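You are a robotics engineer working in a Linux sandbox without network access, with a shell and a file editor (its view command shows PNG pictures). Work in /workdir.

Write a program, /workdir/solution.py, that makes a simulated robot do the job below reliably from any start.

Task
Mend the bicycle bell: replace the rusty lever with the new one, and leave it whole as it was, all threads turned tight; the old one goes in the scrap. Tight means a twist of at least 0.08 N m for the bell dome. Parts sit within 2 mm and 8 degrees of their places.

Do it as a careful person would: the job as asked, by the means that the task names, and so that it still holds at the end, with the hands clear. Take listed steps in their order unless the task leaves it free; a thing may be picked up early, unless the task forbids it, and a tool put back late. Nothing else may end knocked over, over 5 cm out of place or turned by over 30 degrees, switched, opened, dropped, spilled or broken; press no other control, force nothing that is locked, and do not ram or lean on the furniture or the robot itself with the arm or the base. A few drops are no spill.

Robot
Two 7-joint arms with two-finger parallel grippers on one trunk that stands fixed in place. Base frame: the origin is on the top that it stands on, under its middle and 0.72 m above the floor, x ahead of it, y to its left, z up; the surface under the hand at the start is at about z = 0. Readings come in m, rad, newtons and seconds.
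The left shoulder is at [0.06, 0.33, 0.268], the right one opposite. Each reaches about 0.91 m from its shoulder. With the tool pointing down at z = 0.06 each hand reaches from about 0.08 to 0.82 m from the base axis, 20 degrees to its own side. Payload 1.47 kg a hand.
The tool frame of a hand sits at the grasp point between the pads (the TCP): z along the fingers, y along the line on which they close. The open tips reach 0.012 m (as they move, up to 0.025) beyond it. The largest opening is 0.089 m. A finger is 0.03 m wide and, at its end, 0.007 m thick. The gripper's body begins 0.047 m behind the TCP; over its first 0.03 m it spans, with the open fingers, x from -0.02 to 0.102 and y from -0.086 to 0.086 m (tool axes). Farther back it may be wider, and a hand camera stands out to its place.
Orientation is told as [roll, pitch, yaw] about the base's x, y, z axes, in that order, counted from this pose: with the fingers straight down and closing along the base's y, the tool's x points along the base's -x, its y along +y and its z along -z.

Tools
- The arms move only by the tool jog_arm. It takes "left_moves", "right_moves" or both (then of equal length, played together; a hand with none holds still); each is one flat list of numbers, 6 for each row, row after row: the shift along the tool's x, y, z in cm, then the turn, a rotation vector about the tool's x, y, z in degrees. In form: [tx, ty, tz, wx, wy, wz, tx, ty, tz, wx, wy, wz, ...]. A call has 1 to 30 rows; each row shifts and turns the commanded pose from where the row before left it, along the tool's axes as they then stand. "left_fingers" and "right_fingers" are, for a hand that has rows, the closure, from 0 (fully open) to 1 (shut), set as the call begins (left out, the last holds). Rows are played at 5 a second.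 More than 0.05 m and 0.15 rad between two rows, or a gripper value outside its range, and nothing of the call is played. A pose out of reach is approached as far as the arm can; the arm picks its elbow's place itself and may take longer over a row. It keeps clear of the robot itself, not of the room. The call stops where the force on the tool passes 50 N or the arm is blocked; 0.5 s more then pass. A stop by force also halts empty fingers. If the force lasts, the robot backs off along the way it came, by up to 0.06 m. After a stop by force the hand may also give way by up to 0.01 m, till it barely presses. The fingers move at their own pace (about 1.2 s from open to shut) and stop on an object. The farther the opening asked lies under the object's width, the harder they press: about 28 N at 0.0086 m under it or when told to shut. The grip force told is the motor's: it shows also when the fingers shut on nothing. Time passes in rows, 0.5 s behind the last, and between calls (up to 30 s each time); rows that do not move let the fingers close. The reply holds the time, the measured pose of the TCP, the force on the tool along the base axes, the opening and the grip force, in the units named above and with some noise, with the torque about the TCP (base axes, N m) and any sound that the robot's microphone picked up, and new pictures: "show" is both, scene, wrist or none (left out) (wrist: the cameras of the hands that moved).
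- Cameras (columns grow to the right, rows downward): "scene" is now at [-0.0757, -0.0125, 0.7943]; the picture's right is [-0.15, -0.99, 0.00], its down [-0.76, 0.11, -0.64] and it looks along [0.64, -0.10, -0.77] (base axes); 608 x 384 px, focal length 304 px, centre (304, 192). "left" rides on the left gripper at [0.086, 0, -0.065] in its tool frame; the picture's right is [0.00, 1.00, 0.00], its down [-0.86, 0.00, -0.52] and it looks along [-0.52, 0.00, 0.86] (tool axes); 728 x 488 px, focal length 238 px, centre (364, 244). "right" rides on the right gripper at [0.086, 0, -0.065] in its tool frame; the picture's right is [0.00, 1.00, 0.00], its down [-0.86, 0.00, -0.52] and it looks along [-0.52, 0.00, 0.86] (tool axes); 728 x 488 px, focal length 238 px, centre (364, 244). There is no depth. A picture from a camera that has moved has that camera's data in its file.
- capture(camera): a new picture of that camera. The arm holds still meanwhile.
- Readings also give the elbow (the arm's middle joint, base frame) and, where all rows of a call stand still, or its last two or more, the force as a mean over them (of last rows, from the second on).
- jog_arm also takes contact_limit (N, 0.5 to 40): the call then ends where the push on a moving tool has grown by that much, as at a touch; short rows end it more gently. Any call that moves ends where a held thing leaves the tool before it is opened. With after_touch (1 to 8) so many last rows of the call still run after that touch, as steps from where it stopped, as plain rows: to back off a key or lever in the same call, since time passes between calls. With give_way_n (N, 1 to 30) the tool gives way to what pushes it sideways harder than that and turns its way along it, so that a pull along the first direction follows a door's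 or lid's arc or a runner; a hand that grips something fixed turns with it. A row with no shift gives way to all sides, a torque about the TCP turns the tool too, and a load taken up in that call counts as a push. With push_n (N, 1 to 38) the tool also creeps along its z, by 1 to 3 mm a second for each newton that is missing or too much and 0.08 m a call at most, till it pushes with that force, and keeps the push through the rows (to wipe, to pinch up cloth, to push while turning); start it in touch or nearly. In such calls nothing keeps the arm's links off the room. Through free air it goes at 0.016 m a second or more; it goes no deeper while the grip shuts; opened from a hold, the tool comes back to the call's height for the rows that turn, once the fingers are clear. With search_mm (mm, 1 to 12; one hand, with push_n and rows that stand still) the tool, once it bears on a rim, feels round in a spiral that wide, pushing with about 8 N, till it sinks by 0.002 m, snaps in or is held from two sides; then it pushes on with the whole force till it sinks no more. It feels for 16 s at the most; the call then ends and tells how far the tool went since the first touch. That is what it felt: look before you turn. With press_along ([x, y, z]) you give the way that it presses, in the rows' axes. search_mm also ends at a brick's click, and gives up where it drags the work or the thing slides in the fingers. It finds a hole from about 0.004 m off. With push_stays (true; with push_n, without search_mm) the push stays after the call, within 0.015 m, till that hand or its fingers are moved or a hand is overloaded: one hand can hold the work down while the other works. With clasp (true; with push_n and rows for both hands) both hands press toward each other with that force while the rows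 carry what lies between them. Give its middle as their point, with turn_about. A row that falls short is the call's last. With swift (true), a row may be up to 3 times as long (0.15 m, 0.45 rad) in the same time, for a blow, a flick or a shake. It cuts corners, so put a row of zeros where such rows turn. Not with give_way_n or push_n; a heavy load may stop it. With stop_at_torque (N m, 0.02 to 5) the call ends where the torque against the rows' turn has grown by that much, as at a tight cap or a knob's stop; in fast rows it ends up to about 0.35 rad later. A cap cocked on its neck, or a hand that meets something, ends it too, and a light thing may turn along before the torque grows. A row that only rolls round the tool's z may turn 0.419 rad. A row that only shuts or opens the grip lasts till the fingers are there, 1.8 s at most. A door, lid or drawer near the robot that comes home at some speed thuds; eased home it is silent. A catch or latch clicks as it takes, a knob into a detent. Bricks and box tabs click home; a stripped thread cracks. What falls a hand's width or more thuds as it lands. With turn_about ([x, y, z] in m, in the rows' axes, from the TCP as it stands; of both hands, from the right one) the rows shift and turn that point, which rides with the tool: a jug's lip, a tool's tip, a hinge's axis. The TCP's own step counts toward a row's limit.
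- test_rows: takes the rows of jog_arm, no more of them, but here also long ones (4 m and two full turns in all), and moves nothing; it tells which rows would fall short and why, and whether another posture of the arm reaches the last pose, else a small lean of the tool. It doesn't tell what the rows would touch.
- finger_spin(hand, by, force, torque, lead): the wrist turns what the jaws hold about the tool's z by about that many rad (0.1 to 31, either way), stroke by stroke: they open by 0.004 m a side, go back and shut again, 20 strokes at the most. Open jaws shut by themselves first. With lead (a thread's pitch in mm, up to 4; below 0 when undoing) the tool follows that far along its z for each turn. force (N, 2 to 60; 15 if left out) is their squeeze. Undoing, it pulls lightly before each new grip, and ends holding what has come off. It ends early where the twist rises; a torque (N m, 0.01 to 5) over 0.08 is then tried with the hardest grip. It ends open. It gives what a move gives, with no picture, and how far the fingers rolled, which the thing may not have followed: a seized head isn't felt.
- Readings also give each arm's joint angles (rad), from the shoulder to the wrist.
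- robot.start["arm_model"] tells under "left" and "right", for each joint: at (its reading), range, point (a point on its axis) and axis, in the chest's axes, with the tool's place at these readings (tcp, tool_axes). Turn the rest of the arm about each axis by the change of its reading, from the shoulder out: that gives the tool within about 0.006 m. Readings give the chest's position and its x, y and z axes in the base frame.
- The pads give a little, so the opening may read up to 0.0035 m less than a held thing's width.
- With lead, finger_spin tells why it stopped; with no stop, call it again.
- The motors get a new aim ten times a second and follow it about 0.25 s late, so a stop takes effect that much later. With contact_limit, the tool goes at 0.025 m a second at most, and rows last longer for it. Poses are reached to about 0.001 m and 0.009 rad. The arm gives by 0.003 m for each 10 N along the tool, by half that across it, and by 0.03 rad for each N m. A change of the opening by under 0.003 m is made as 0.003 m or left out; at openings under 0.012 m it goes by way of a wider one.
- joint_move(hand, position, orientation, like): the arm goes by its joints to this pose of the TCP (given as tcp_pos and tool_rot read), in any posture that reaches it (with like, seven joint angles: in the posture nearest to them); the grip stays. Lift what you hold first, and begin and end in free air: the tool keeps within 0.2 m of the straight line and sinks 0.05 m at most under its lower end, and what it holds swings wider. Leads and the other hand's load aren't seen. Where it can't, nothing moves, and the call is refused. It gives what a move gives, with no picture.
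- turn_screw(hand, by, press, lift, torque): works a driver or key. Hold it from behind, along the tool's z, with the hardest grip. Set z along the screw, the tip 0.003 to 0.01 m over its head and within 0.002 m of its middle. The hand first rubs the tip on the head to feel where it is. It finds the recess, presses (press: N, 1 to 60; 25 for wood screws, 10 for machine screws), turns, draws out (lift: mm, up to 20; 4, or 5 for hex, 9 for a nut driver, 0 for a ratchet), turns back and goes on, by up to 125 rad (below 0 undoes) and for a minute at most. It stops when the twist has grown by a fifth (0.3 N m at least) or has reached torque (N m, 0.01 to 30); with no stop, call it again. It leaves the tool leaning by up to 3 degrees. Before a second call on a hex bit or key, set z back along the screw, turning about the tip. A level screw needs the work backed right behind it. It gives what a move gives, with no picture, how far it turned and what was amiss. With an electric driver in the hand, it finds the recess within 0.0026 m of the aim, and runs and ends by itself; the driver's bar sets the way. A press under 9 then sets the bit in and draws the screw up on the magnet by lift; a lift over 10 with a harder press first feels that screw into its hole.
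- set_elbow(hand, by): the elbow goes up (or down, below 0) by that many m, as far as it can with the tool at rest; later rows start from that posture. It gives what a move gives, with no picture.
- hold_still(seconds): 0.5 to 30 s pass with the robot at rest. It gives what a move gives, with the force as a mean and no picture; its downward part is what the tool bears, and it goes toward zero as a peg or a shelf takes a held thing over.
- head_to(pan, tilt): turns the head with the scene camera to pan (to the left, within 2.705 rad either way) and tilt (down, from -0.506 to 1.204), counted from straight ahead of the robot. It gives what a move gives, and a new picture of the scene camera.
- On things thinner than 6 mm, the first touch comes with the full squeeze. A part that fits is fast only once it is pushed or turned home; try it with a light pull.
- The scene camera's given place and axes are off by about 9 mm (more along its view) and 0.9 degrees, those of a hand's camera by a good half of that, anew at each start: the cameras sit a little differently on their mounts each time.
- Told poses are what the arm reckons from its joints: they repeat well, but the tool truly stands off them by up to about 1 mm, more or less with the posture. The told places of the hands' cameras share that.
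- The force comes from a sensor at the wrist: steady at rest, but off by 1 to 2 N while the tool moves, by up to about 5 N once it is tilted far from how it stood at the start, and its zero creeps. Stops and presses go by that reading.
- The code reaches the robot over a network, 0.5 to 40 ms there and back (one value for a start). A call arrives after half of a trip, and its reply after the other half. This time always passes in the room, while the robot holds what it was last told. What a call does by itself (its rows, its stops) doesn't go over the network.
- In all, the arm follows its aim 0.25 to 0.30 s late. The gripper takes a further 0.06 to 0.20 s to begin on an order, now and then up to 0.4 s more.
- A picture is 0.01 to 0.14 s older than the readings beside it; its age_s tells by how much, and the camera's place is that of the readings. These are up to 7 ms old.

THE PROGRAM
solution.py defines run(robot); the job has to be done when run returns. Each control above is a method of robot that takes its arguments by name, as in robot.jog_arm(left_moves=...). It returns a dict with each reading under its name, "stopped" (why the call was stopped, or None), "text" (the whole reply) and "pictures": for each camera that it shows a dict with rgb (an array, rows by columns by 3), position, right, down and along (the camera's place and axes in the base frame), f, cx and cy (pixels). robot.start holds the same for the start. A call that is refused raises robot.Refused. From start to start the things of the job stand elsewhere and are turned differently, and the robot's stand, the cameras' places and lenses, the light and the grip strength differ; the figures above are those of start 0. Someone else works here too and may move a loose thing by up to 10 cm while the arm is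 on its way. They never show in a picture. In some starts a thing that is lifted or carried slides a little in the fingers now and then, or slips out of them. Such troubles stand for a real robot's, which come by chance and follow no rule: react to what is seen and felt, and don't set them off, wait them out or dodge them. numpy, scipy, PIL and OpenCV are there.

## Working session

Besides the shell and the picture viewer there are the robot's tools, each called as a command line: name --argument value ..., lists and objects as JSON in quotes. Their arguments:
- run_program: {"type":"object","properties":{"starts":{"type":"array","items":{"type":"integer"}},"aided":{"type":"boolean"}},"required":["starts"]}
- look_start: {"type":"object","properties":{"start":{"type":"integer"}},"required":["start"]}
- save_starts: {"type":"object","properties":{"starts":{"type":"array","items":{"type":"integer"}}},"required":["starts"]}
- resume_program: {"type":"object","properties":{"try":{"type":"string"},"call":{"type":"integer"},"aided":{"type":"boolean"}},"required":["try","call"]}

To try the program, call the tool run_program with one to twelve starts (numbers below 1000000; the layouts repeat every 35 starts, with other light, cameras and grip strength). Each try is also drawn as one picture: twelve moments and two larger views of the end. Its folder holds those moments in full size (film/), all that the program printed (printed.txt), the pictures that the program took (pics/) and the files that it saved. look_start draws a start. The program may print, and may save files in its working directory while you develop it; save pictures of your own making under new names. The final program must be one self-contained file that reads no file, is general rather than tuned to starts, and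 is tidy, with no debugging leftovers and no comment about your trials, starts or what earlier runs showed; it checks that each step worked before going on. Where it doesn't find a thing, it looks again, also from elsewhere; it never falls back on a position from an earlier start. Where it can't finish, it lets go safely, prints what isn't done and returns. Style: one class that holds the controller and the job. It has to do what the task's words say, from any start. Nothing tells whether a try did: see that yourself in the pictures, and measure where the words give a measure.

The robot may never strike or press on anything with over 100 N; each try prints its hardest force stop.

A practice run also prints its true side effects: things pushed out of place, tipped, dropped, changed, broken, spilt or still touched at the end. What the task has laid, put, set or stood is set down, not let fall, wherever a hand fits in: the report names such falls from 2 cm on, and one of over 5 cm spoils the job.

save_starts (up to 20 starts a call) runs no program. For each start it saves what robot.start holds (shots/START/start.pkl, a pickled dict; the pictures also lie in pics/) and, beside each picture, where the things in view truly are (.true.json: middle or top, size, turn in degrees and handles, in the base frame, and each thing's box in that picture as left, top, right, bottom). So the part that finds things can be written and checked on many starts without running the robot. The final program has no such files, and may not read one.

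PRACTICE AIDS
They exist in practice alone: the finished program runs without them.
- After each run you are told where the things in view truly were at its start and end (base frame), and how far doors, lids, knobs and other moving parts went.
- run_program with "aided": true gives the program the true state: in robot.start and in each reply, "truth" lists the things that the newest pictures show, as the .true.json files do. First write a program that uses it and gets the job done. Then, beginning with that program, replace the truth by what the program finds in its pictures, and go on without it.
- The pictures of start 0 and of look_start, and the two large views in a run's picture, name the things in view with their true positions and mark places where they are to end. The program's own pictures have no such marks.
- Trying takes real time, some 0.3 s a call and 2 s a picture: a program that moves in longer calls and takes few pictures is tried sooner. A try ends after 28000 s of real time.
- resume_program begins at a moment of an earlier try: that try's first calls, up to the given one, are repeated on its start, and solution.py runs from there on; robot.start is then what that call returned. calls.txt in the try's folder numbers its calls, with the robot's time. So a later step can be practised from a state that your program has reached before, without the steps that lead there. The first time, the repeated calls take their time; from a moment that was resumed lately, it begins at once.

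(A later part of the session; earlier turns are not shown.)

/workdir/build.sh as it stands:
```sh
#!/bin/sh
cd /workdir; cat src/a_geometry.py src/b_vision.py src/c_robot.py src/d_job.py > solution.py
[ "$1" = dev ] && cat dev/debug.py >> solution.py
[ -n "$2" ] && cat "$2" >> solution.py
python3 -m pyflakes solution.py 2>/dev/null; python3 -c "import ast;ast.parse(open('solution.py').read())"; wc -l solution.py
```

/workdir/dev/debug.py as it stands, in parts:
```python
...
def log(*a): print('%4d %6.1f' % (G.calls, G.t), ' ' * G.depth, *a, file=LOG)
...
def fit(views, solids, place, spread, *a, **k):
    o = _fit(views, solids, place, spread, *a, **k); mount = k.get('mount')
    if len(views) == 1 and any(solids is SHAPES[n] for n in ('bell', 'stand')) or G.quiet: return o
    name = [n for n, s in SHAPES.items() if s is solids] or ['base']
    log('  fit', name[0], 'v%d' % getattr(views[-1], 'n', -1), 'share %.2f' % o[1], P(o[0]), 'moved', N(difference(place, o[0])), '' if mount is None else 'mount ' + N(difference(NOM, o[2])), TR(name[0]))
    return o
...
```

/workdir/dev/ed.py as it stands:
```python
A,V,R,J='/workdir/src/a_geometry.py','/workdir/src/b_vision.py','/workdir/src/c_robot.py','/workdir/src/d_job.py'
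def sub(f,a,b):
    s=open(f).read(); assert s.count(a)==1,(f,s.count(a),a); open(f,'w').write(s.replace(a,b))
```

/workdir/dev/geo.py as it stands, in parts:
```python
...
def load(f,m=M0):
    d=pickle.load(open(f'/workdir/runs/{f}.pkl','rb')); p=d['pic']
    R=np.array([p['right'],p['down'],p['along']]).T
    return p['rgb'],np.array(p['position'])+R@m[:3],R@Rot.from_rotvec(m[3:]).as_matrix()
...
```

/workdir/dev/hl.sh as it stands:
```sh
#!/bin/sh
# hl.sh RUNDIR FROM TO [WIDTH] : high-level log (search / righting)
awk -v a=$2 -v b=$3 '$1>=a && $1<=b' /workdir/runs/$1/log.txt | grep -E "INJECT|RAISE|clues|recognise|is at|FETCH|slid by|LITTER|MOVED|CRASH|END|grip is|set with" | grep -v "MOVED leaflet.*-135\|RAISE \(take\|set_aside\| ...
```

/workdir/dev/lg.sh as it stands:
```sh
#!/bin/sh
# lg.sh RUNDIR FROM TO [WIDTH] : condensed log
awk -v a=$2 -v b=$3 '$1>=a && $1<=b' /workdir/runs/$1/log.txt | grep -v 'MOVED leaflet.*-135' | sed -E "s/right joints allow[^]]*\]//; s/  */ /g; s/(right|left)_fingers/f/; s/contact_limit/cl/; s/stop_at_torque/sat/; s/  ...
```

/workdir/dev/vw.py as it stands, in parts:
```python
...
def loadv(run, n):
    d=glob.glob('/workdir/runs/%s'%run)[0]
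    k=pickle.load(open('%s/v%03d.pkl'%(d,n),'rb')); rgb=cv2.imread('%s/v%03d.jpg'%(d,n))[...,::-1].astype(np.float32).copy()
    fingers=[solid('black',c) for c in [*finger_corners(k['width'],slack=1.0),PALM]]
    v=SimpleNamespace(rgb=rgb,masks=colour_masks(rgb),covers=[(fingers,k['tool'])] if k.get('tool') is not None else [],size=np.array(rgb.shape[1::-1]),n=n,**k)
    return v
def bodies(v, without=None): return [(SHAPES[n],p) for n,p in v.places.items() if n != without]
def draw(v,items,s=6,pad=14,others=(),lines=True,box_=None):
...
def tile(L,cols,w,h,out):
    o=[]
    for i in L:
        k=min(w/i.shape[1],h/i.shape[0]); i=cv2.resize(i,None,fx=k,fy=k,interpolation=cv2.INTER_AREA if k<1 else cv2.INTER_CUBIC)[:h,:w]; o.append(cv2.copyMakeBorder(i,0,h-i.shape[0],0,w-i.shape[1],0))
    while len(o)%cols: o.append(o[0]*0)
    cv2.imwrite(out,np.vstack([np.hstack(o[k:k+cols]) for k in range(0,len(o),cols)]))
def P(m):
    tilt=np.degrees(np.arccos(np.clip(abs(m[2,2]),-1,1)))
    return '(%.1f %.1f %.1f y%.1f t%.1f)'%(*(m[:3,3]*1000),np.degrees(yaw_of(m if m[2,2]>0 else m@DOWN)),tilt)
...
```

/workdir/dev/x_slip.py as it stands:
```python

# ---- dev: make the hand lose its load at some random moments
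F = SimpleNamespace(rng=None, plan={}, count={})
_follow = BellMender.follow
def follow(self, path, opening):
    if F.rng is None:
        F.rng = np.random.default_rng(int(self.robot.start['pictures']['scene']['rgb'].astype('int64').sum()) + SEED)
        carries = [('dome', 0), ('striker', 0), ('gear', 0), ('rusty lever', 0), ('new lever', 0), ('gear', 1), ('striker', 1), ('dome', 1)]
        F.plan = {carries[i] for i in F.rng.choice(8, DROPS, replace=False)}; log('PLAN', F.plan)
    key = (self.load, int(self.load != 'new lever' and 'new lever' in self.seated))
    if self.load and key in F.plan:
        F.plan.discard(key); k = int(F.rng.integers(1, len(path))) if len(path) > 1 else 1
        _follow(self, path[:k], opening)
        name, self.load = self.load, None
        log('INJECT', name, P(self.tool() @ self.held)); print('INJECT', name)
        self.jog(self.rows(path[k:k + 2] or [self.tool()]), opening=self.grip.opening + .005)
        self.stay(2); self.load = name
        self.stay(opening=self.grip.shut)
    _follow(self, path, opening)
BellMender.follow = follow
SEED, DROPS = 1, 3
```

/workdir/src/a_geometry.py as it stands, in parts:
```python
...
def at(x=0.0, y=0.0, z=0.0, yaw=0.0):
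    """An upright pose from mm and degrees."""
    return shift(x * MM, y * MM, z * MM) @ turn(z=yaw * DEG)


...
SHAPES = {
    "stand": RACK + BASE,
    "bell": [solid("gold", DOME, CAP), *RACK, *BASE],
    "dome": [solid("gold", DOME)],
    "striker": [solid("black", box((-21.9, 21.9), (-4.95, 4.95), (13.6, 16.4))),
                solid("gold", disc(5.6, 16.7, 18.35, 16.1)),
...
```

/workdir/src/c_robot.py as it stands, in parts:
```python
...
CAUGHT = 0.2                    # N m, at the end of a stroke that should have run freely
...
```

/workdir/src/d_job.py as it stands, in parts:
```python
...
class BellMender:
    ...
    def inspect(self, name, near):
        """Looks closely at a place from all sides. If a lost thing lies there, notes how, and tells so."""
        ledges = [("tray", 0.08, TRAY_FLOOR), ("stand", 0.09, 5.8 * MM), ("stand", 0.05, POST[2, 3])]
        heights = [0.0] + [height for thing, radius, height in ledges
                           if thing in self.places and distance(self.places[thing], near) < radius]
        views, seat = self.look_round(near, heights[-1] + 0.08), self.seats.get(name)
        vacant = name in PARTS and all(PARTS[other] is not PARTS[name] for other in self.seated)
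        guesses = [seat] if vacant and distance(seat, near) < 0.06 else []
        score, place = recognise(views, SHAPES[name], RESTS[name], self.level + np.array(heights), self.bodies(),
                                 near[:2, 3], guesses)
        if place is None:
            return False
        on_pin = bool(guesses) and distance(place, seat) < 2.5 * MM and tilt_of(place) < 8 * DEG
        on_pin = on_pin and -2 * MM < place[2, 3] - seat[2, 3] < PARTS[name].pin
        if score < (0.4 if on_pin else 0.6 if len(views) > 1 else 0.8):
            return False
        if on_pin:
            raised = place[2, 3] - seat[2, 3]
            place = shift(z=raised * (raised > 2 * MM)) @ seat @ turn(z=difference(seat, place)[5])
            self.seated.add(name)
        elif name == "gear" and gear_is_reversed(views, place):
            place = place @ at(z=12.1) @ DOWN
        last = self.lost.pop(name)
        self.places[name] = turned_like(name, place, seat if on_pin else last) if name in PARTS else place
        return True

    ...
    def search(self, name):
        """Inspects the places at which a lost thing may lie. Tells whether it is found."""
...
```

```bash
cd /workdir; sh dev/hl.sh 044_start213 0 600 170 | grep -v " ~ " | head -24; grep -c " ~ " runs/044_start213/log.txt; grep "rusty" runs/044_start213/log.txt | tail -1 | cut -c1-170;  python3 dev/cov.py
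```

```text
71 recognise [8,9,10,11] 0.00 None
88 clues tray 0.69(287 -559 -0 y90 t0) 0.17(233 -475 -0 y60 t0) 0.04(390 -441 -0 y60 t0) TRUE [0.29,-0.56,0.012] y-90 t0
104 recognise [16,17,18,19] 0.58 (290 -558 -0 y89 t0)
123 clues tray 0.95(289 -560 -0 y90 t0) TRUE [0.29,-0.56,0.012] y-90 t0
139 clues tray 0.93(289 -565 -0 y90 t0) TRUE [0.29,-0.56,0.012] y-90 t0
153 clues tray 0.91(287 -562 -0 y90 t0) TRUE [0.29,-0.56,0.012] y-90 t0
167 clues tray 0.92(286 -561 -0 y90 t0) TRUE [0.29,-0.56,0.012] y-90 t0
184 clues tray 0.95(289 -562 -0 y90 t0) TRUE [0.29,-0.56,0.012] y-90 t0
216 recognise [] 0.00 None
228 clues tray TRUE [0.29,-0.56,0.012] y-90 t0
240 clues tray 0.91(288 -557 -0 y90 t0) TRUE [0.29,-0.56,0.012] y-90 t0
260 recognise [46,47,48] 0.64 (289 -556 3 y89 t4)
260 is at (289 -556 3 y89 t4) tilt 4 mid (289 -557 15 y0 t0) False TRUE [0.29,-0.56,0.012] y-90 t0
282 recognise [49,50,51,52] 0.00 None
300 clues new lever 0.61(346 -121 -0 y-150 t0) 0.35(397 -698 12 y-60 t34) 0.35(336 -689 13 y-168 t90) TRUE [0.344,-0.133,0.007] y-54 t0
315 recognise [57,58,59,60] 0.81 (351 -124 -0 y-164 t0)
315 is at (351 -124 -0 y-164 t0) tilt 0 mid (344 -129 6 y0 t0) False TRUE [0.344,-0.133,0.007] y-54 t0
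366 MOVED bell dome [0.28,-0,0.086] -86 0 -> [0.28,-0,0.09] -86 0
424 MOVED rusty lever [0.291,-0.557,0.015] 120 6 -> [0.291,-0.557,0.011] 119 0
486 MOVED double gear [0.277,-0.317,0.083] -89 1 -> [0.277,-0.315,0.072] -79 0
490 END real 559 s cpu 53
33
 427  522.8      fit rusty lever v72 share 0.81 (283.4 -564.6 3.4 y8.6 t0.0) moved [0.6 0.1 0.0 0.0 0.0 -1.1]  TRUE [0.291, -0.557, 0.011] y119.0 t0
find_leaflet : return None <- 
clear : return False <- if points[:, 2].min() < self.level or arms[:, 2].m
find_bell : continue <- if place is None:
find_bell : score = 0.0 <- 
feel_dome : break <- return height
locate : self.lost[name] = self.places["stand"] <- 
inspect : place = place @ at(z=12.1) @ DOWN <- 
tip_over : start, back = self.tool(), self.carried()[1][:3, 2] * [-1, -1, 0] <- 
tip_over : step = pose(back / np.linalg.norm(back) * 0.01) <- 
tip_over : for _ in range(6): <- 
tip_over : onward = step @ self.tool() <- 
tip_over : if onward[2, 3] > start[2, 3] - 5 * MM and self.clear([shift(z=7 * MM) @ onward], self.width()): <- 
tip_over : self.slide(onward, 1 * MM, push_n=9, press_along=(-start[2, :3]).tolist()) <- 
lay_down : self.tip_over() <- 
lay_down : self.rise(LIFT) <- 
tighten : return False <- return True
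scrap : return <- if self.in_tray(name):
slip_on : self.stay(5, push_n=5, search_mm=3, press_along=down) <- 
slip_on : break <- return
recover : self.let_go(self.tool() @ self.held) <- 
give_up : print(f"Mishap: {mishap}.") <- 
```

```bash
cd /workdir; grep -h "fit tray" runs/04[12]*/log.txt | awk '{for(i=1;i<=NF;i++) if($i=="share") print $(i+1)}' | sort | awk '{a[NR]=$1} END{print NR,a[1],a[int(NR*.05)+1],a[int(NR*.2)],a[int(NR/2)],a[NR]}'; grep -h "recognise" runs/044*/log.txt | grep -v None | cut -c1-100; grep -h -A4 "CONFIRM tray" runs/04[012]*/log.txt | grep "fit tray" | awk '{for(i=1;i<=NF;i++) if($i=="share") s=$(i+1); if(NR%2==0) print (s>p?s:p); p=s}' | sort | tr '\n' ' '; python3 - <<'EOF'
exec(open('/workdir/dev/vw.py').read())
L=[]
for n in (16,17,18,19):
    v=loadv('044_start213',n); T=at(290,-560,-.4,90); p,s,_=fit([v],SHAPES['tray'],T,(5,5,0,0,0,10),bodies(v)); print(n,round(s,2),P(p)); L.append(draw(v,[(SHAPES['tray'],p)],s=2))
tile(L,4,380,340,'/workdir/view/tray.png')
EOF
```

```text
118 0.10 0.51 0.72 0.88 1.00
 104  133.6      recognise [16, 17, 18, 19] 0.58 (290.8 -558.9 -0.6 y89.8 t0.0)
 260  284.0      recognise [46, 47, 48] 0.64 (289.8 -556.4 3.8 y89.7 t4.1)
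 315  352.2      recognise [57, 58, 59, 60] 0.81 (351.1 -124.7 -0.6 y-164.3 t0.0)
  94  129.5      recognise [16, 17, 18, 19] 0.73 (810.0 -59.5 0.2 y0.2 t0.0)
 109  149.6      recognise [20, 21, 22, 23] 0.11 (547.3 -123.3 79.0 y-155.1 t34.0)
 139  186.6      recognise [28, 29, 30, 31] 0.81 (555.3 -196.1 0.2 y38.4 t0.0)
  95  131.0      recognise [16, 17, 18, 19] 0.68 (685.7 460.0 -0.4 y45.1 t0.0)
 141  186.3      recognise [28, 29, 30, 31] 0.84 (632.0 158.0 -0.4 y-128.1 t0.0)
  94  128.2      recognise [16, 17, 18, 19] 0.58 (616.6 318.6 1.9 y44.8 t0.0)
 142  184.8      recognise [28, 29, 30, 31] 0.74 (616.9 318.2 1.9 y44.8 t0.0)
 189  240.3      recognise [40, 41, 42, 43] 0.87 (544.6 -72.1 1.9 y8.6 t0.0)
 333  447.5        recognise [60, 61, 62, 63] 0.78 (572.5 123.6 3.3 y-12.8 t0.6)
0.68 0.69 0.73 0.86 0.87 0.88 0.88 0.90 0.92 0.92 0.93 0.95 0.95 0.95 0.96 0.98 0.98 0.99 0.99 0.99 0.99 0.99 0.99 0.99 0.99 1.00 1.00 1.00 1.00 1.00 1.00 1.00 1.00 1.00 1.00 16 0.91 (291.6 -559.3 -0.4 y89.8 t0.0)
17 0.85 (290.7 -557.9 -0.4 y89.8 t0.0)
18 0.82 (289.5 -558.6 -0.4 y89.7 t0.0)
19 0.91 (290.8 -559.7 -0.4 y89.8 t0.0)
```

View /workdir/view/tray.png

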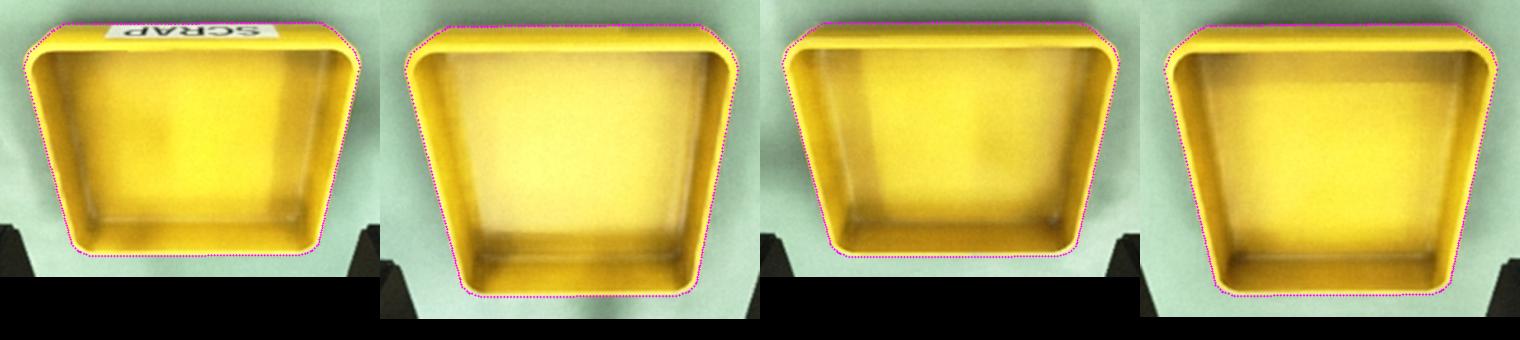

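```bash
cd /workdir; python3 - <<'EOF'
import re,glob,collections,numpy as np
out=collections.defaultdict(list)
for f in sorted(glob.glob('/workdir/runs/03[3-9]_start*/log.txt')+glob.glob('/workdir/runs/04*_start*/log.txt')):
    L=open(f).read().split('\n'); run=f.split('/')[3]; name=None; true=None
    for i,l in enumerate(L):
        m=re.search(r'INSPECT (.*)',l)
        if m: name=m[1].strip()
        m=re.search(r'recognise \[(.*?)\] ([\d.]+) \(([-\d.]+) ([-\d.]+) ([-\d.]+)',l)
        if m and m[1]:
            import pickle
            k=pickle.load(open('/workdir/runs/%s/v%03d.pkl'%(run,int(m[1].split(',')[-1])),'rb'))
            t=k['truth'].get({'dome':'bell dome','gear':'double gear','tray':'scrap'}.get(name,name))
            if t: out[name,bool(np.hypot(t['centre'][0]*1000-float(m[3]),t['centre'][1]*1000-float(m[4]))<(30 if name=='dome' else 16))].append(float(m[2]))
for k in sorted(out): v=np.sort(out[k]); print(k,len(v),v[:14] if k[1] else v[-8:], np.median(v))
EOF
```

```text
('dome', False) 10 [0.17 0.18 0.22 0.23 0.24 0.24 0.25 0.26] 0.225
('dome', True) 35 [0.66 0.66 0.71 0.73 0.74 0.74 0.76 0.8  0.81 0.82 0.84 0.86 0.86 0.86] 0.87
('gear', False) 5 [0.3  0.78 0.79 0.8  0.85] 0.79
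('gear', True) 19 [0.73 0.74 0.77 0.8  0.82 0.82 0.82 0.83 0.84 0.85 0.85 0.85 0.85 0.86] 0.85
('new lever', False) 19 [0.1  0.11 0.11 0.11 0.12 0.12 0.14 0.52] 0.1
('new lever', True) 32 [0.24 0.3  0.33 0.78 0.78 0.78 0.81 0.81 0.81 0.82 0.83 0.84 0.84 0.84] 0.85
('rusty lever', False) 2 [0.04 0.64] 0.34
('rusty lever', True) 1 [0.97] 0.97
('striker', False) 2 [0.16 0.94] 0.5499999999999999
('striker', True) 36 [0.76 0.78 0.81 0.83 0.83 0.84 0.85 0.85 0.85 0.85 0.85 0.86 0.86 0.86] 0.87
('tray', True) 6 [0.58 0.58 0.64 0.68 0.73 0.74] 0.66
```

```bash
cd /workdir; cat > /tmp/e6.py <<'EOF'
exec(open('/workdir/dev/ed.py').read())
sub(J,'''        if score < (0.4 if on_pin else 0.6''','''        if score < (0.4 if on_pin or name == "tray" else 0.6''')
EOF
python3 /tmp/e6.py; sed -i 's/^SEED, DROPS = .*/SEED, DROPS = 7, 3/' dev/x_slip.py
./build.sh dev dev/x_slip.py
```

```text
1792 solution.py
```

run_program --starts '[214,217,218,219,220,221,247,342]' --aided true

```text
start 214: the program ran to its end; ended at 685 s after 454 calls; force stops 0; side effects: none; picture: runs/045_start214/film.png
truly, at the start (base frame, m): new lever middle [0.282, -0.171, 0.007], turned -70.0 degrees; bell dome middle [0.28, -0.3, 0.084], turned -90.0 degrees; rusty lever middle [0.252, -0.294, 0.073], turned -90.0 degrees; bikebell scrap top [0.29, -0.56, 0.004], turned -90.0 degrees; leaflet middle [0.515, -0.215, 0.133], turned -92.0 degrees; scrap middle [0.29, -0.56, 0.012], turned -90.0 degrees
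truly, at the end (base frame, m): new lever middle [0.252, -0.294, 0.073], turned -90.0 degrees; bell dome middle [0.28, -0.3, 0.084], turned 145.0 degrees; rusty lever middle [0.288, -0.56, 0.011], turned -151.0 degrees; bikebell scrap top [0.29, -0.56, 0.004], turned -90.0 degrees; leaflet middle [0.515, -0.215, 0.133], turned -92.0 degrees; scrap middle [0.29, -0.56, 0.012], turned -90.0 degrees
Mishap: the dome slipped out of the fingers.
INJECT gear
Mishap: the gear slipped out of the fingers.
INJECT gear
Mishap: the gear slipped out of the fingers.
The bell is mended and the rusty lever is in the scrap.

start 217: the program ran to its end; ended at 912 s after 616 calls; force stops 0; side effects: none; picture: runs/045_start217/film.png
truly, at the start (base frame, m): new lever middle [0.587, -0.165, 0.007], turned 2.0 degrees; bell dome middle [0.55, -0.07, 0.084], turned 0.0 degrees; rusty lever middle [0.544, -0.098, 0.073], turned 0.0 degrees; bikebell scrap top [0.81, -0.06, 0.004], turned 0.0 degrees; leaflet middle [0.644, 0.253, 0.133], turned 8.0 degrees
truly, at the end (base frame, m): new lever middle [0.544, -0.098, 0.073], turned -2.0 degrees; bell dome middle [0.55, -0.07, 0.084], turned 5.0 degrees; rusty lever middle [0.813, -0.058, 0.011], turned -12.0 degrees; bikebell scrap top [0.81, -0.06, 0.004], turned 0.0 degrees; scrap middle [0.81, -0.06, 0.012], turned 0.0 degrees; leaflet middle [0.644, 0.253, 0.133], turned 8.0 degrees
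INJECT striker
Mishap: the striker slipped out of the fingers.
INJECT gear
Mishap: the gear slipped out of the fingers.
INJECT new lever
Mishap: the new lever slipped out of the fingers.
Mishap: the gear is not where it was.
The bell is mended and the rusty lever is in the scrap.

start 218: the program ran to its end; ended at 1040 s after 693 calls; force stops 0; side effects: none; picture: runs/045_start218/film.png
truly, at the start (base frame, m): new lever middle [0.185, -0.336, 0.007], turned 172.0 degrees; bell dome middle [0.28, -0.3, 0.084], turned -90.0 degrees; rusty lever middle [0.252, -0.294, 0.073], turned -90.0 degrees; bikebell scrap top [0.29, -0.56, 0.004], turned -90.0 degrees; scrap middle [0.29, -0.56, 0.012], turned -90.0 degrees; leaflet middle [0.529, -0.359, 0.133], turned -88.0 degrees
truly, at the end (base frame, m): new lever middle [0.252, -0.294, 0.073], turned -90.0 degrees; bell dome middle [0.28, -0.3, 0.084], turned 16.0 degrees; rusty lever middle [0.29, -0.561, 0.011], turned 3.0 degrees; bikebell scrap top [0.29, -0.56, 0.004], turned -90.0 degrees; leaflet middle [0.529, -0.359, 0.133], turned -88.0 degrees; scrap middle [0.29, -0.56, 0.012], turned -90.0 degrees
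INJECT striker
Mishap: the striker slipped out of the fingers.
INJECT rusty lever
Mishap: the rusty lever slipped out of the fingers.
INJECT dome
Mishap: the dome slipped out of the fingers.
The bell is mended and the rusty lever is in the scrap.

start 219: the program ran to its end; ended at 1317 s after 1300 calls; force stops 0; side effects: none; picture: runs/045_start219/film.png
truly, at the start (base frame, m): new lever middle [0.156, -0.311, 0.007], turned -177.0 degrees; bell dome middle [0.28, -0.3, 0.084], turned -90.0 degrees; rusty lever middle [0.252, -0.294, 0.073], turned -90.0 degrees; bikebell scrap top [0.29, -0.56, 0.004], turned -90.0 degrees; leaflet middle [0.475, -0.264, 0.133], turned -95.0 degrees; scrap middle [0.29, -0.56, 0.012], turned -90.0 degrees
truly, at the end (base frame, m): new lever middle [0.156, -0.311, 0.007], turned -177.0 degrees; double gear middle [0.277, -0.315, 0.072], turned -90.0 degrees; striker middle [0.28, -0.3, 0.075], turned -131.0 degrees; bell dome middle [0.297, -0.296, 0.07], turned -116.0 degrees; rusty lever middle [0.252, -0.294, 0.073], turned -90.0 degrees; bikebell scrap top [0.29, -0.56, 0.004], turned -90.0 degrees; leaflet middle [0.475, -0.264, 0.133], turned -95.0 degrees; scrap middle [0.29, -0.56, 0.012], turned -90.0 degrees
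INJECT dome
Mishap: the dome slipped out of the fingers.
Mishap: the dome was not found.
Mishap: the dome was not found.
Mishap: the dome was not found.
Mishap: the dome was not found.
Mishap: the dome was not found.
CRASH Cap('too many calls')

start 220: the program ran to its end; ended at 734 s after 500 calls; force stops 0; side effects: none; picture: runs/045_start220/film.png
truly, at the start (base frame, m): new lever middle [0.522, 0.028, 0.007], turned -62.0 degrees; bell dome middle [0.55, -0.07, 0.084], turned 0.0 degrees; rusty lever middle [0.544, -0.098, 0.073], turned 0.0 degrees; bikebell scrap top [0.81, -0.06, 0.004], turned 0.0 degrees; leaflet middle [0.638, 0.235, 0.133], turned -7.0 degrees; leaflet middle [0.45, 0.551, 0.133], turned 180.0 degrees
truly, at the end (base frame, m): new lever middle [0.544, -0.098, 0.073], turned 0.0 degrees; bell dome middle [0.55, -0.07, 0.084], turned -17.0 degrees; rusty lever middle [0.813, -0.06, 0.011], turned -11.0 degrees; bikebell scrap top [0.81, -0.06, 0.004], turned 0.0 degrees; scrap middle [0.81, -0.06, 0.012], turned 0.0 degrees; leaflet middle [0.638, 0.235, 0.133], turned -7.0 degrees
INJECT dome
Mishap: the dome slipped out of the fingers.
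INJECT striker
Mishap: the striker slipped out of the fingers.
INJECT dome
Mishap: the dome slipped out of the fingers.
The bell is mended and the rusty lever is in the scrap.

start 221: the program ran to its end; ended at 791 s after 523 calls; force stops 0; side effects: none; picture: runs/045_start221/film.png
truly, at the start (base frame, m): new lever middle [0.165, -0.176, 0.007], turned 25.0 degrees; bell dome middle [0.28, -0.3, 0.084], turned -90.0 degrees; rusty lever middle [0.252, -0.294, 0.073], turned -90.0 degrees; bikebell scrap top [0.29, -0.56, 0.004], turned -90.0 degrees; leaflet middle [0.548, -0.291, 0.133], turned -91.0 degrees; scrap middle [0.29, -0.56, 0.012], turned -90.0 degrees
truly, at the end (base frame, m): new lever middle [0.252, -0.294, 0.073], turned -90.0 degrees; bell dome middle [0.28, -0.3, 0.084], turned -87.0 degrees; rusty lever middle [0.291, -0.56, 0.011], turned 2.0 degrees; bikebell scrap top [0.29, -0.56, 0.004], turned -90.0 degrees; leaflet middle [0.548, -0.291, 0.133], turned -91.0 degrees; scrap middle [0.29, -0.56, 0.012], turned -90.0 degrees
INJECT dome
Mishap: the dome slipped out of the fingers.
INJECT rusty lever
Mishap: the rusty lever slipped out of the fingers.
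INJECT gear
Mishap: the gear slipped out of the fingers.
Mishap: the striker is not where it was.
The bell is mended and the rusty lever is in the scrap.

start 247: the program ran to its end; ended at 771 s after 527 calls; force stops 0; side effects: none; picture: runs/045_start247/film.png
truly, at the start (base frame, m): new lever middle [0.538, 0.091, 0.007], turned -49.0 degrees; bell dome middle [0.509, 0.269, 0.084], turned 45.0 degrees; rusty lever middle [0.525, 0.245, 0.073], turned 45.0 degrees; bikebell scrap top [0.686, 0.46, 0.004], turned 45.0 degrees; leaflet middle [0.365, 0.476, 0.133], turned 58.0 degrees
truly, at the end (base frame, m): new lever middle [0.524, 0.245, 0.073], turned 45.0 degrees; bell dome middle [0.509, 0.269, 0.084], turned 48.0 degrees; rusty lever middle [0.686, 0.46, 0.011], turned -20.0 degrees; bikebell scrap top [0.686, 0.46, 0.004], turned 45.0 degrees; leaflet middle [0.365, 0.476, 0.133], turned 58.0 degrees; scrap middle [0.686, 0.46, 0.012], turned 45.0 degrees
INJECT dome
Mishap: the dome slipped out of the fingers.
INJECT striker
Mishap: the striker slipped out of the fingers.
INJECT striker
Mishap: the striker slipped out of the fingers.
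The bell is mended and the rusty lever is in the scrap.

start 342: the program ran to its end; ended at 496 s after 347 calls; force stops 0; side effects: none; picture: runs/045_start342/film.png
truly, at the start (base frame, m): new lever middle [0.551, -0.063, 0.007], turned 119.0 degrees; bell dome middle [0.438, 0.127, 0.084], turned 45.0 degrees; rusty lever middle [0.454, 0.104, 0.073], turned 45.0 degrees; bikebell scrap top [0.615, 0.318, 0.004], turned 45.0 degrees; leaflet middle [0.212, 0.237, 0.133], turned 43.0 degrees; scrap middle [0.615, 0.318, 0.012], turned 45.0 degrees
truly, at the end (base frame, m): new lever middle [0.551, -0.063, 0.007], turned 119.0 degrees; double gear middle [0.339, -0.079, 0.006], turned 15.0 degrees; striker middle [0.3, 0.04, 0.009], turned 38.0 degrees; bell dome middle [0.379, -0.001, 0.013], turned 29.0 degrees; rusty lever middle [0.185, -0.124, 0.007], turned 24.0 degrees; bikebell scrap top [0.616, 0.32, 0.004], turned 45.0 degrees; leaflet middle [0.218, 0.232, 0.133], turned 45.0 degrees
INJECT striker
Mishap: the striker slipped out of the fingers.
INJECT rusty lever
Mishap: the rusty lever slipped out of the fingers.
Mishap: the rusty lever met something over the tray.
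Mishap: the hand did not get to where it was sent.
BUG use Refused('it found no way there; nothing moved')
BUG recover Refused('it found no way there; nothing moved')
Mishap: it found no way there; nothing moved.
BUG use Refused('it found no way there; nothing moved')
BUG recover Refused('it found no way there; nothing moved')
Mishap: it found no way there; nothing moved.
BUG use Refused('it found no way there; nothing moved')
BUG recover Refused('it found no way there; nothing moved')
Mishap: it found no way there; nothing moved.
BUG use Refused('it found no way there; nothing moved')
BUG recover Refused('it found no way there; nothing moved')
Mishap: it found no way there; nothing moved.
BUG use Refused('it found no way there; nothing moved')
BUG recover Refused('it found no way there; nothing moved')
Mishap: it found no way there; nothing moved.
BUG use Refused('it found no way there; nothing moved')
BUG recover Refused('it found no way there; nothing moved')
Mishap: it found no way there; nothing moved.
BUG use Refused('it found no way there; nothing moved')
BUG recover Refused('it found no way there; nothing moved')
Mishap: it found no way there; nothing moved.
Not done: put the rusty lever in the scrap; fit the new lever; fit the gear; fit the striker; screw the dome on tight; set the new lever straight
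```

```bash
cd /workdir; python3 dev/verdict.py 045 | cut -c1-60; n=$(grep -m1 "met something" runs/045_start342/log.txt | awk '{print $1}'); sh dev/lg.sh 045_start342 $((n-22)) $((n+14)) | grep -v " fit .*rusty\|RAISE scrap the h" | cut -c1-190 | head -70
```

```text
045_start214 L4 ok  454 y-42 the dome slipped out of the fin
045_start217 L7 ok  616 y+33 the striker slipped out of the 
045_start218 L8 ok  693 y+1 the striker slipped out of the f
045_start219 L9 BAD 1301 lev 118mm y-87 t0 | gea 0mm y+0 t0 
045_start220 L10 ok  500 y+22 the dome slipped out of the fi
045_start221 L11 ok  523 y+125 the dome slipped out of the f
045_start247 L2 ok  527 y+4 the dome slipped out of the fing
045_start342 L27 BAD 347 lev 204mm y+74 t0 | gea 251mm y-30 
 256 384.2 . l 8 {f: 0.0} (530.3 169.8 79.7 y-108.8 t0.2) F [0.1 -0.3 -0.2] Tz 0.0 w88.9 
 257 386.3 . l 8 {f: 0.0} (530.4 171.0 79.7 y-153.6 t0.1) F [0.1 -0.4 0.] Tz 0.0 w88.9 
 258 386.3 look v39
 260 388.6 . l 8 {f: 0.0} (530.7 171.2 79.9 y161.0 t0.3) F [0. -0.4 -0.1] Tz 0.0 w88.9 
 261 390.8 . l 8 {f: 0.0} (530.3 170.4 79.8 y116.6 t0.3) F [0.1 -0.3 0.1] Tz 0.0 w88.9 
 262 390.8 look v40
 264 390.8 MOVED leaflet [0.212, 0.237, 0.133] 43.0 0 -> [0.214, 0.235, 0.133] 44.0 0
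 264 393.1 . l 8 {f: 0.0} (530.2 170.7 80.1 y71.3 t0.3) F [-0.1 -0.4 0.] Tz 0.0 w88.9 
 265 393.1 MOVED leaflet [0.214, 0.235, 0.133] 44.0 0 -> [0.218, 0.232, 0.133] 45.0 0
 265 395.2 . l 8 {f: 0.0} (530.6 170.0 80.2 y26.5 t0.1) F [0.1 -0.5 -0.1] Tz 0.0 w88.9 
 266 395.2 look v41
 266 395.2 recognise [38, 39, 40, 41] 0.92 (522.4 177.7 -0.1 y-88.1 t0.0)
 266 395.2 is at (522.4 177.7 -0.1 y-88.1 t0.0) tilt 0 mid (529.3 169.4 6.9 y0.0 t0.0) False TRUE [0.529, 0.169, 0.007] y22.0 t0
 266 395.2 -> inspect True
 266 395.2 -> search True
 266 395.2 SCRAP rusty lever
 266 395.2 PICK rusty lever
 268 407.5 . l 10 {f: 0.26} (533.8 167.0 79.7 y88.0 t0.4) F [0. -0.4 0.2] Tz -0.01 w66.1 
 269 410.0 . l 10 {f: 0.26} (537.1 164.3 68.1 y150.0 t0.2) F [0.1 -0.3 -0.1] Tz 0.0 w66.1 
 269 410.0 CONFIRM rusty lever
 270 410.0 look v42
 270 410.0 -> confirm True
 270 410.0 CLOSE_ON rusty lever
 271 411.1 . l 1 {f: 0.26} (536.4 163.8 53.3 y149.9 t0.4) F [0.1 -0.3 -0.1] Tz 0.0 w66.1 
 272 413.0 . l 7 {cl: 4} (537.5 164.8 23.1 y149.9 t0.3) F [-0.1 -0.6 0.3] Tz 0.0 w66.1 
 273 413.0 MOVED rusty lever [0.529, 0.169, 0.007] 22.0 0 -> [0.52, 0.183, 0.007] 80.0 0
 273 415.0 . l 1 {f: 1.0} (538.6 165.7 25.0 y149.9 t0.1) F [-0.2 0.8 4.5] Tz 0.0 w7.2 
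 274 416.2 . l 3 (538.5 164.0 68.5 y149.8 t0.7) F [2.2 -2.8 -2.8] Tz 0.01 w7.2 TRUE [0.522, 0.18, 0.037] y76.0 t36
 274 416.2 -> pick True
 274 416.2 REACH_TRAY
 276 418.6 . l 9 (630.4 319.9 88.5 y168.0 t0.3) F [-0.1 -0.4 -0.1] Tz 0.0 w7.2 TRUE [0.616, 0.329, 0.051] y88.0 t61
 276 418.6 CONFIRM tray
 277 418.6 look v43
 277 418.6 fit tray v43 share 0.85 (615.6 320.9 -0.1 y45.1 t0.0) moved [-1.4 1.6 0.0 0.0 0.0 -0.2] TRUE [0.616, 0.32, 0.012] y45.0 t0
 277 418.6 fit tray v43 share 0.84 (615.6 320.9 -0.1 y45.1 t0.0) moved [-1.4 1.6 0.0 0.0 0.0 -0.2] TRUE [0.616, 0.32, 0.012] y45.0 t0
 277 418.6 -> confirm True
 278 420.9 . l 11 {cl: 4} (630.7 319.1 68.5 y168.0 t0.3) F [0.2 -0.5 0.] Tz 0.0 w7.2 STOP 6  TRUE [0.616, 0.329, 0.032] y89.0 t59
 278 420.9 RAISE scrap the rusty lever met something over the tray
 278 420.9 RECOVER rusty lever
 279 423.0 . l 8 {cl: 10} (630.7 318.8 104.4 y168.0 t0.3) F [0. -0.3 -0.2] Tz 0.0 w6.8 TRUE [0.616, 0.328, 0.068] y89.0 t59
 279 423.0 LAY_DOWN
 279 423.0 REACH_SPOT
 281 426.2 . l 12 (477.5 60.6 103.7 y136.5 t0.2) F [0. -0.1 0.] Tz 0.0 w6.8 TRUE [0.47, 0.076, 0.067] y57.0 t59
 282 429.3 . l 12 (262.5 -52.4 63.9 y107.2 t0.2) F [-1.9 -2.7 9.5] Tz 0.03 w7.2 TRUE [0.264, -0.034, 0.027] y29.0 t56
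 283 429.3 look v44
 283 429.3 HAS_SLID
 283 429.3 -> has_slid False
 284 431.2 . l 7 {cl: 4} (262.6 -53.9 62.1 y107.2 t0.2) F [-0.2 -0.3 -0.3] Tz -0.01 w7.2 STOP 3  TRUE [0.263, -0.034, 0.028] y31.0 t48
 285 432.2 . l 2 (263.0 -53.6 98.0 y107.2 t0.3) F [0. -0.6 -0.1] Tz -0.01 w7.2 TRUE [0.264, -0.034, 0.064] y31.0 t48
 285 432.2 REACH_SPOT
 287 435.8 . l 14 (490.7 164.4 127.4 y148.4 t0.3) F [-0.1 -0.8 -0.3] Tz 0.0 w7.2 TRUE [0.478, 0.18, 0.089] y74.0 t40
 288 439.0 . l 13 (531.7 440.8 61.7 y-177.0 t0.1) F [-0.4 -0.9 3.2] Tz 0.03 w7.2 TRUE [0.512, 0.446, 0.023] y109.0 t39
 289 439.0 look v45
 289 439.0 HAS_SLID
 289 439.0 -> has_slid False
 290 440.8 . l 7 {cl: 4} (531.9 440.5 59.4 y-177.1 t0.1) F [0.1 -0.3 -0.1] Tz 0.0 w7.2 STOP 3  TRUE [0.51, 0.446, 0.024] y111.0 t30
 291 441.8 . l 2 (530.5 440.3 94.6 y-177.1 t0.1) F [-0.1 -0.2 0.] Tz 0.0 w7.2 TRUE [0.509, 0.446, 0.059] y111.0 t30
 291 441.8 REACH_SPOT
```

```bash
cd /workdir; sh dev/lg.sh 045_start342 292 335 | grep -v " fit \|HAS_SLID\|has_slid\|RAISE\|BUG\|^ *File\|^ *\^\|^ *try" | cut -c1-170 | head -48; python3 - <<'EOF'
import glob,pickle
f=sorted(glob.glob('/workdir/runs/045_start342/m0*.pkl'))[-1]; d=pickle.load(open(f,'rb')); print(f,d['state']['left_joint angles'],d['state']['right_joint angles']); print(d['model']['left']['range'])
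EOF
```

```text
 293 445.3 . l 14 (488.6 84.6 95.1 y139.8 t0.1) F [0. -0.2 -0.1] Tz 0.0 w7.2 TRUE [0.473, 0.106, 0.066] y70.0 t11
 294 448.5 . l 13 (264.3 -130.2 59.4 y104.1 t0.1) F [-0.1 -0.2 0.] Tz 0.0 w7.2 TRUE [0.265, -0.104, 0.03] y34.0 t11
 295 448.5 look v46
 296 451.4 . l 6 {cl: 4} (263.1 -130.2 34.8 y103.6 t0.1) F [-0.2 -0.1 -0.1] Tz 0.0 w7.2 STOP 6  TRUE [0.263, -0.103, 0.009] y33.0 t2
 297 452.4 . l 2 (262.2 -129.2 69.6 y103.6 t0.1) F [-0.2 -0.5 -0.1] Tz 0.0 w7.2 TRUE [0.262, -0.102, 0.043] y34.0 t2
 297 452.4 REACH_SPOT
 299 454.3 . l 6 (182.0 -50.6 60.3 y97.6 t0.2) F [0.2 -0.5 0.1] Tz 0.0 w6.8 TRUE [0.185, -0.024, 0.034] y28.0 t2
 300 454.3 look v47
 301 457.8 . l 7 {cl: 4} (181.4 -51.4 32.6 y97.6 t0.2) F [-0.1 -0.1 0.5] Tz 0.0 w6.8 STOP 7  TRUE [0.184, -0.024, 0.007] y28.0 t0
 302 458.7 . l 2 (181.6 -50.5 66.8 y97.6 t0.2) F [-0.2 -0.2 -0.1] Tz 0.0 w6.8 TRUE [0.184, -0.024, 0.041] y28.0 t0
 302 458.7 REACH_SPOT
 304 460.6 . l 6 (181.0 -152.2 59.9 y94.4 t0.3) F [-0.1 -0.3 0.] Tz 0.0 w6.8 TRUE [0.185, -0.125, 0.035] y24.0 t0
 305 460.6 look v48
 306 462.8 . l 6 {cl: 4} (180.7 -151.5 32.3 y94.3 t0.2) F [0. -0.2 0.3] Tz -0.01 w6.8 STOP 6  TRUE [0.185, -0.125, 0.007] y24.0 t0
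 306 462.8 LET_GO
 307 464.4 . l 1 {f: 0.26} (181.6 -151.4 32.2 y94.3 t0.2) F [-0.2 -0.2 -0.2] Tz 0.0 w65.0 
 308 465.4 . l 2 (181.7 -151.6 42.6 y94.3 t0.2) F [0. -0.3 -0.1] Tz 0.0 w65.0 
 309 466.6 . l 3 (181.2 -150.7 92.4 y94.3 t0.2) F [0. -0.4 0.1] Tz 0.0 w65.0 
 309 466.6 CONFIRM rusty lever
 310 466.6 look v49
 310 466.6 -> confirm False
 310 466.6 USE left
 311 467.6 . r 1 (170.5 -565.8 449.9 y115.1 t0.2) F [-0.2 0.1 -0.9] Tz 0.01 w88.9 
 312 468.4 . r joint 0 (170.5 -565.9 450.0 y115.1 t0.2) F [-0.7 0.3 -0.7] Tz 0.01 w88.9 
 313 469.6 . l 9 (182.1 -151.0 167.9 y94.3 t0.2) F [-0.1 -0.6 -0.2] Tz 0.0 w65.0 
 314 472.9 . l joint 0 (438.9 128.1 360.2 y17.0 t0.2) F [-0.2 -0.2 -0.3] Tz 0.0 w65.0 
 314 472.9 SEARCH rusty lever
 314 472.9 INSPECT rusty lever
 316 476.5 . l 13 {f: 0.0} (233.1 -107.0 358.6 y-23.2 t0.5) F [-0.1 0. 0.] Tz 0.0 w88.9 
 317 478.1 . l 12 {f: 0.0} (183.0 -131.0 299.6 y-30.4 t0.3) F [-0.1 -0.2 0.3] Tz 0.0 w88.9 
 317 478.1 RECOVER rusty lever
 318 478.9 . l 1 {f: 0.0} (183.2 -131.0 300.0 y-30.4 t0.3) F [-0.2 -0.2 0.1] Tz 0.0 w88.9 
 319 479.6 . l 1 {cl: 10} (183.2 -131.1 299.9 y-30.4 t0.3) F [-0.2 -0.4 0.] Tz 0.0 w88.9 
 319 479.6 USE left
 320 480.4 . r 1 (170.5 -565.8 449.9 y115.1 t0.2) F [-0.4 0.4 -0.6] Tz 0.01 w88.9 
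 321 480.4 REFUSED joint_move it found no way there; nothing moved
 321 480.4 RECOVER rusty lever
 322 481.2 . r 1 {f: 0.0} (170.5 -565.8 449.9 y115.1 t0.2) F [-0.7 0.3 -0.6] Tz 0.01 w88.9 
 323 482.0 . r 1 {cl: 10} (170.5 -565.8 449.9 y115.1 t0.2) F [-0.5 0.3 -0.5] Tz 0.01 w88.9 
 323 482.0 USE left
 324 482.7 . r 1 (170.5 -565.8 449.9 y115.1 t0.2) F [-0.5 0.4 -0.6] Tz 0.01 w88.9 
 325 482.7 REFUSED joint_move it found no way there; nothing moved
 325 482.7 RECOVER rusty lever
 326 483.5 . r 1 {f: 0.0} (170.5 -565.8 449.9 y115.1 t0.2) F [-0.5 0.4 -0.6] Tz 0.01 w88.9 
 327 484.3 . r 1 {cl: 10} (170.5 -565.8 449.9 y115.1 t0.2) F [-0.4 0.4 -0.5] Tz 0.01 w88.9 
 327 484.3 USE left
 328 485.1 . r 1 (170.5 -565.8 449.9 y115.1 t0.2) F [-0.5 0.2 -0.5] Tz 0.01 w88.9 
 329 485.1 REFUSED joint_move it found no way there; nothing moved
/workdir/runs/045_start342/m0310.pkl [0.7, 0.337, 0.649, 2.114, -0.29, 0.777, 0.035] [-1.164, -0.625, 0.017, 1.944, 0.012, 1.82, -0.016]
[[-3.05433, 3.05433], [-2.02458, 2.05949], [-3.05433, 3.05433], [-0.05236, 3.15905], [-3.05433, 3.05433], [-1.65806, 3.10669], [-3.05433, 3.05433]]
```

```bash
cd /workdir; sh dev/lg.sh 045_start219 85 175 | grep "INJECT\|MOVED\|recognise\|clues\|fit dome" | cut -c1-170 | head; python3 - <<'EOF'
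import re,glob
n=0
for f in sorted(glob.glob('/workdir/runs/03[3-9]_start*/log.txt')+glob.glob('/workdir/runs/04*_start*/log.txt')):
    L=[l for l in open(f).read().split('\n') if ' fit ' not in l]
    for i,l in enumerate(L[:-3]):
        if "'contact_limit': 4}" in l and 'stopped in row' in l and 'has_slid' in L[i-1]: print(f.split('/')[3],l.split()[0],end='; ')
exec(open('/workdir/dev/vw.py').read())
L=[]
for n in (9,10,11,12):
    v=loadv('045_start219',n); L.append(draw(v,[(SHAPES['bell'][:1],v.places['stand'])],s=4,pad=45,lines=False))
print(v.truth['bell dome'])
tile(L,4,380,380,'/workdir/view/d219.png')
EOF
```

```text
 94 140.7 MOVED bell dome [0.28, -0.3, 0.086] -90.0 0 -> [0.279, -0.3, 0.09] -89.0 0
 97 145.1 INJECT dome (279.1 -300.5 110.7 y165.0 t0.4)
 98 145.1 MOVED bell dome [0.279, -0.3, 0.125] -89.0 0 -> [0.297, -0.296, 0.07] -116.0 65
 123 176.4 clues dome 0.20(299.4 -560.5 -0.5 y0.0 t0.0) TRUE [0.297, -0.296, 0.07] y-116.0 t65
 140 193.5 recognise [13, 14, 15, 16] 0.29 (290.9 -297.1 65.5 y11.3 t0.0)
 157 214.2 recognise [17, 18, 19, 20] 0.30 (286.2 -298.6 65.5 y19.1 t0.0)
 174 235.4 clues dome TRUE [0.297, -0.296, 0.07] y-116.0 t65
039_start65 113; 041_start204 162; 045_start342 284; 045_start342 290; 045_start342 296; 045_start342 301; {'name': 'bell dome', 'centre': [0.297, -0.296, 0.07], 'size': [0.058, 0.058, 0.026], 'yaw': -116.0, 'tilt': 65, 'foot_top_z': [0.029, 0.111]}
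```

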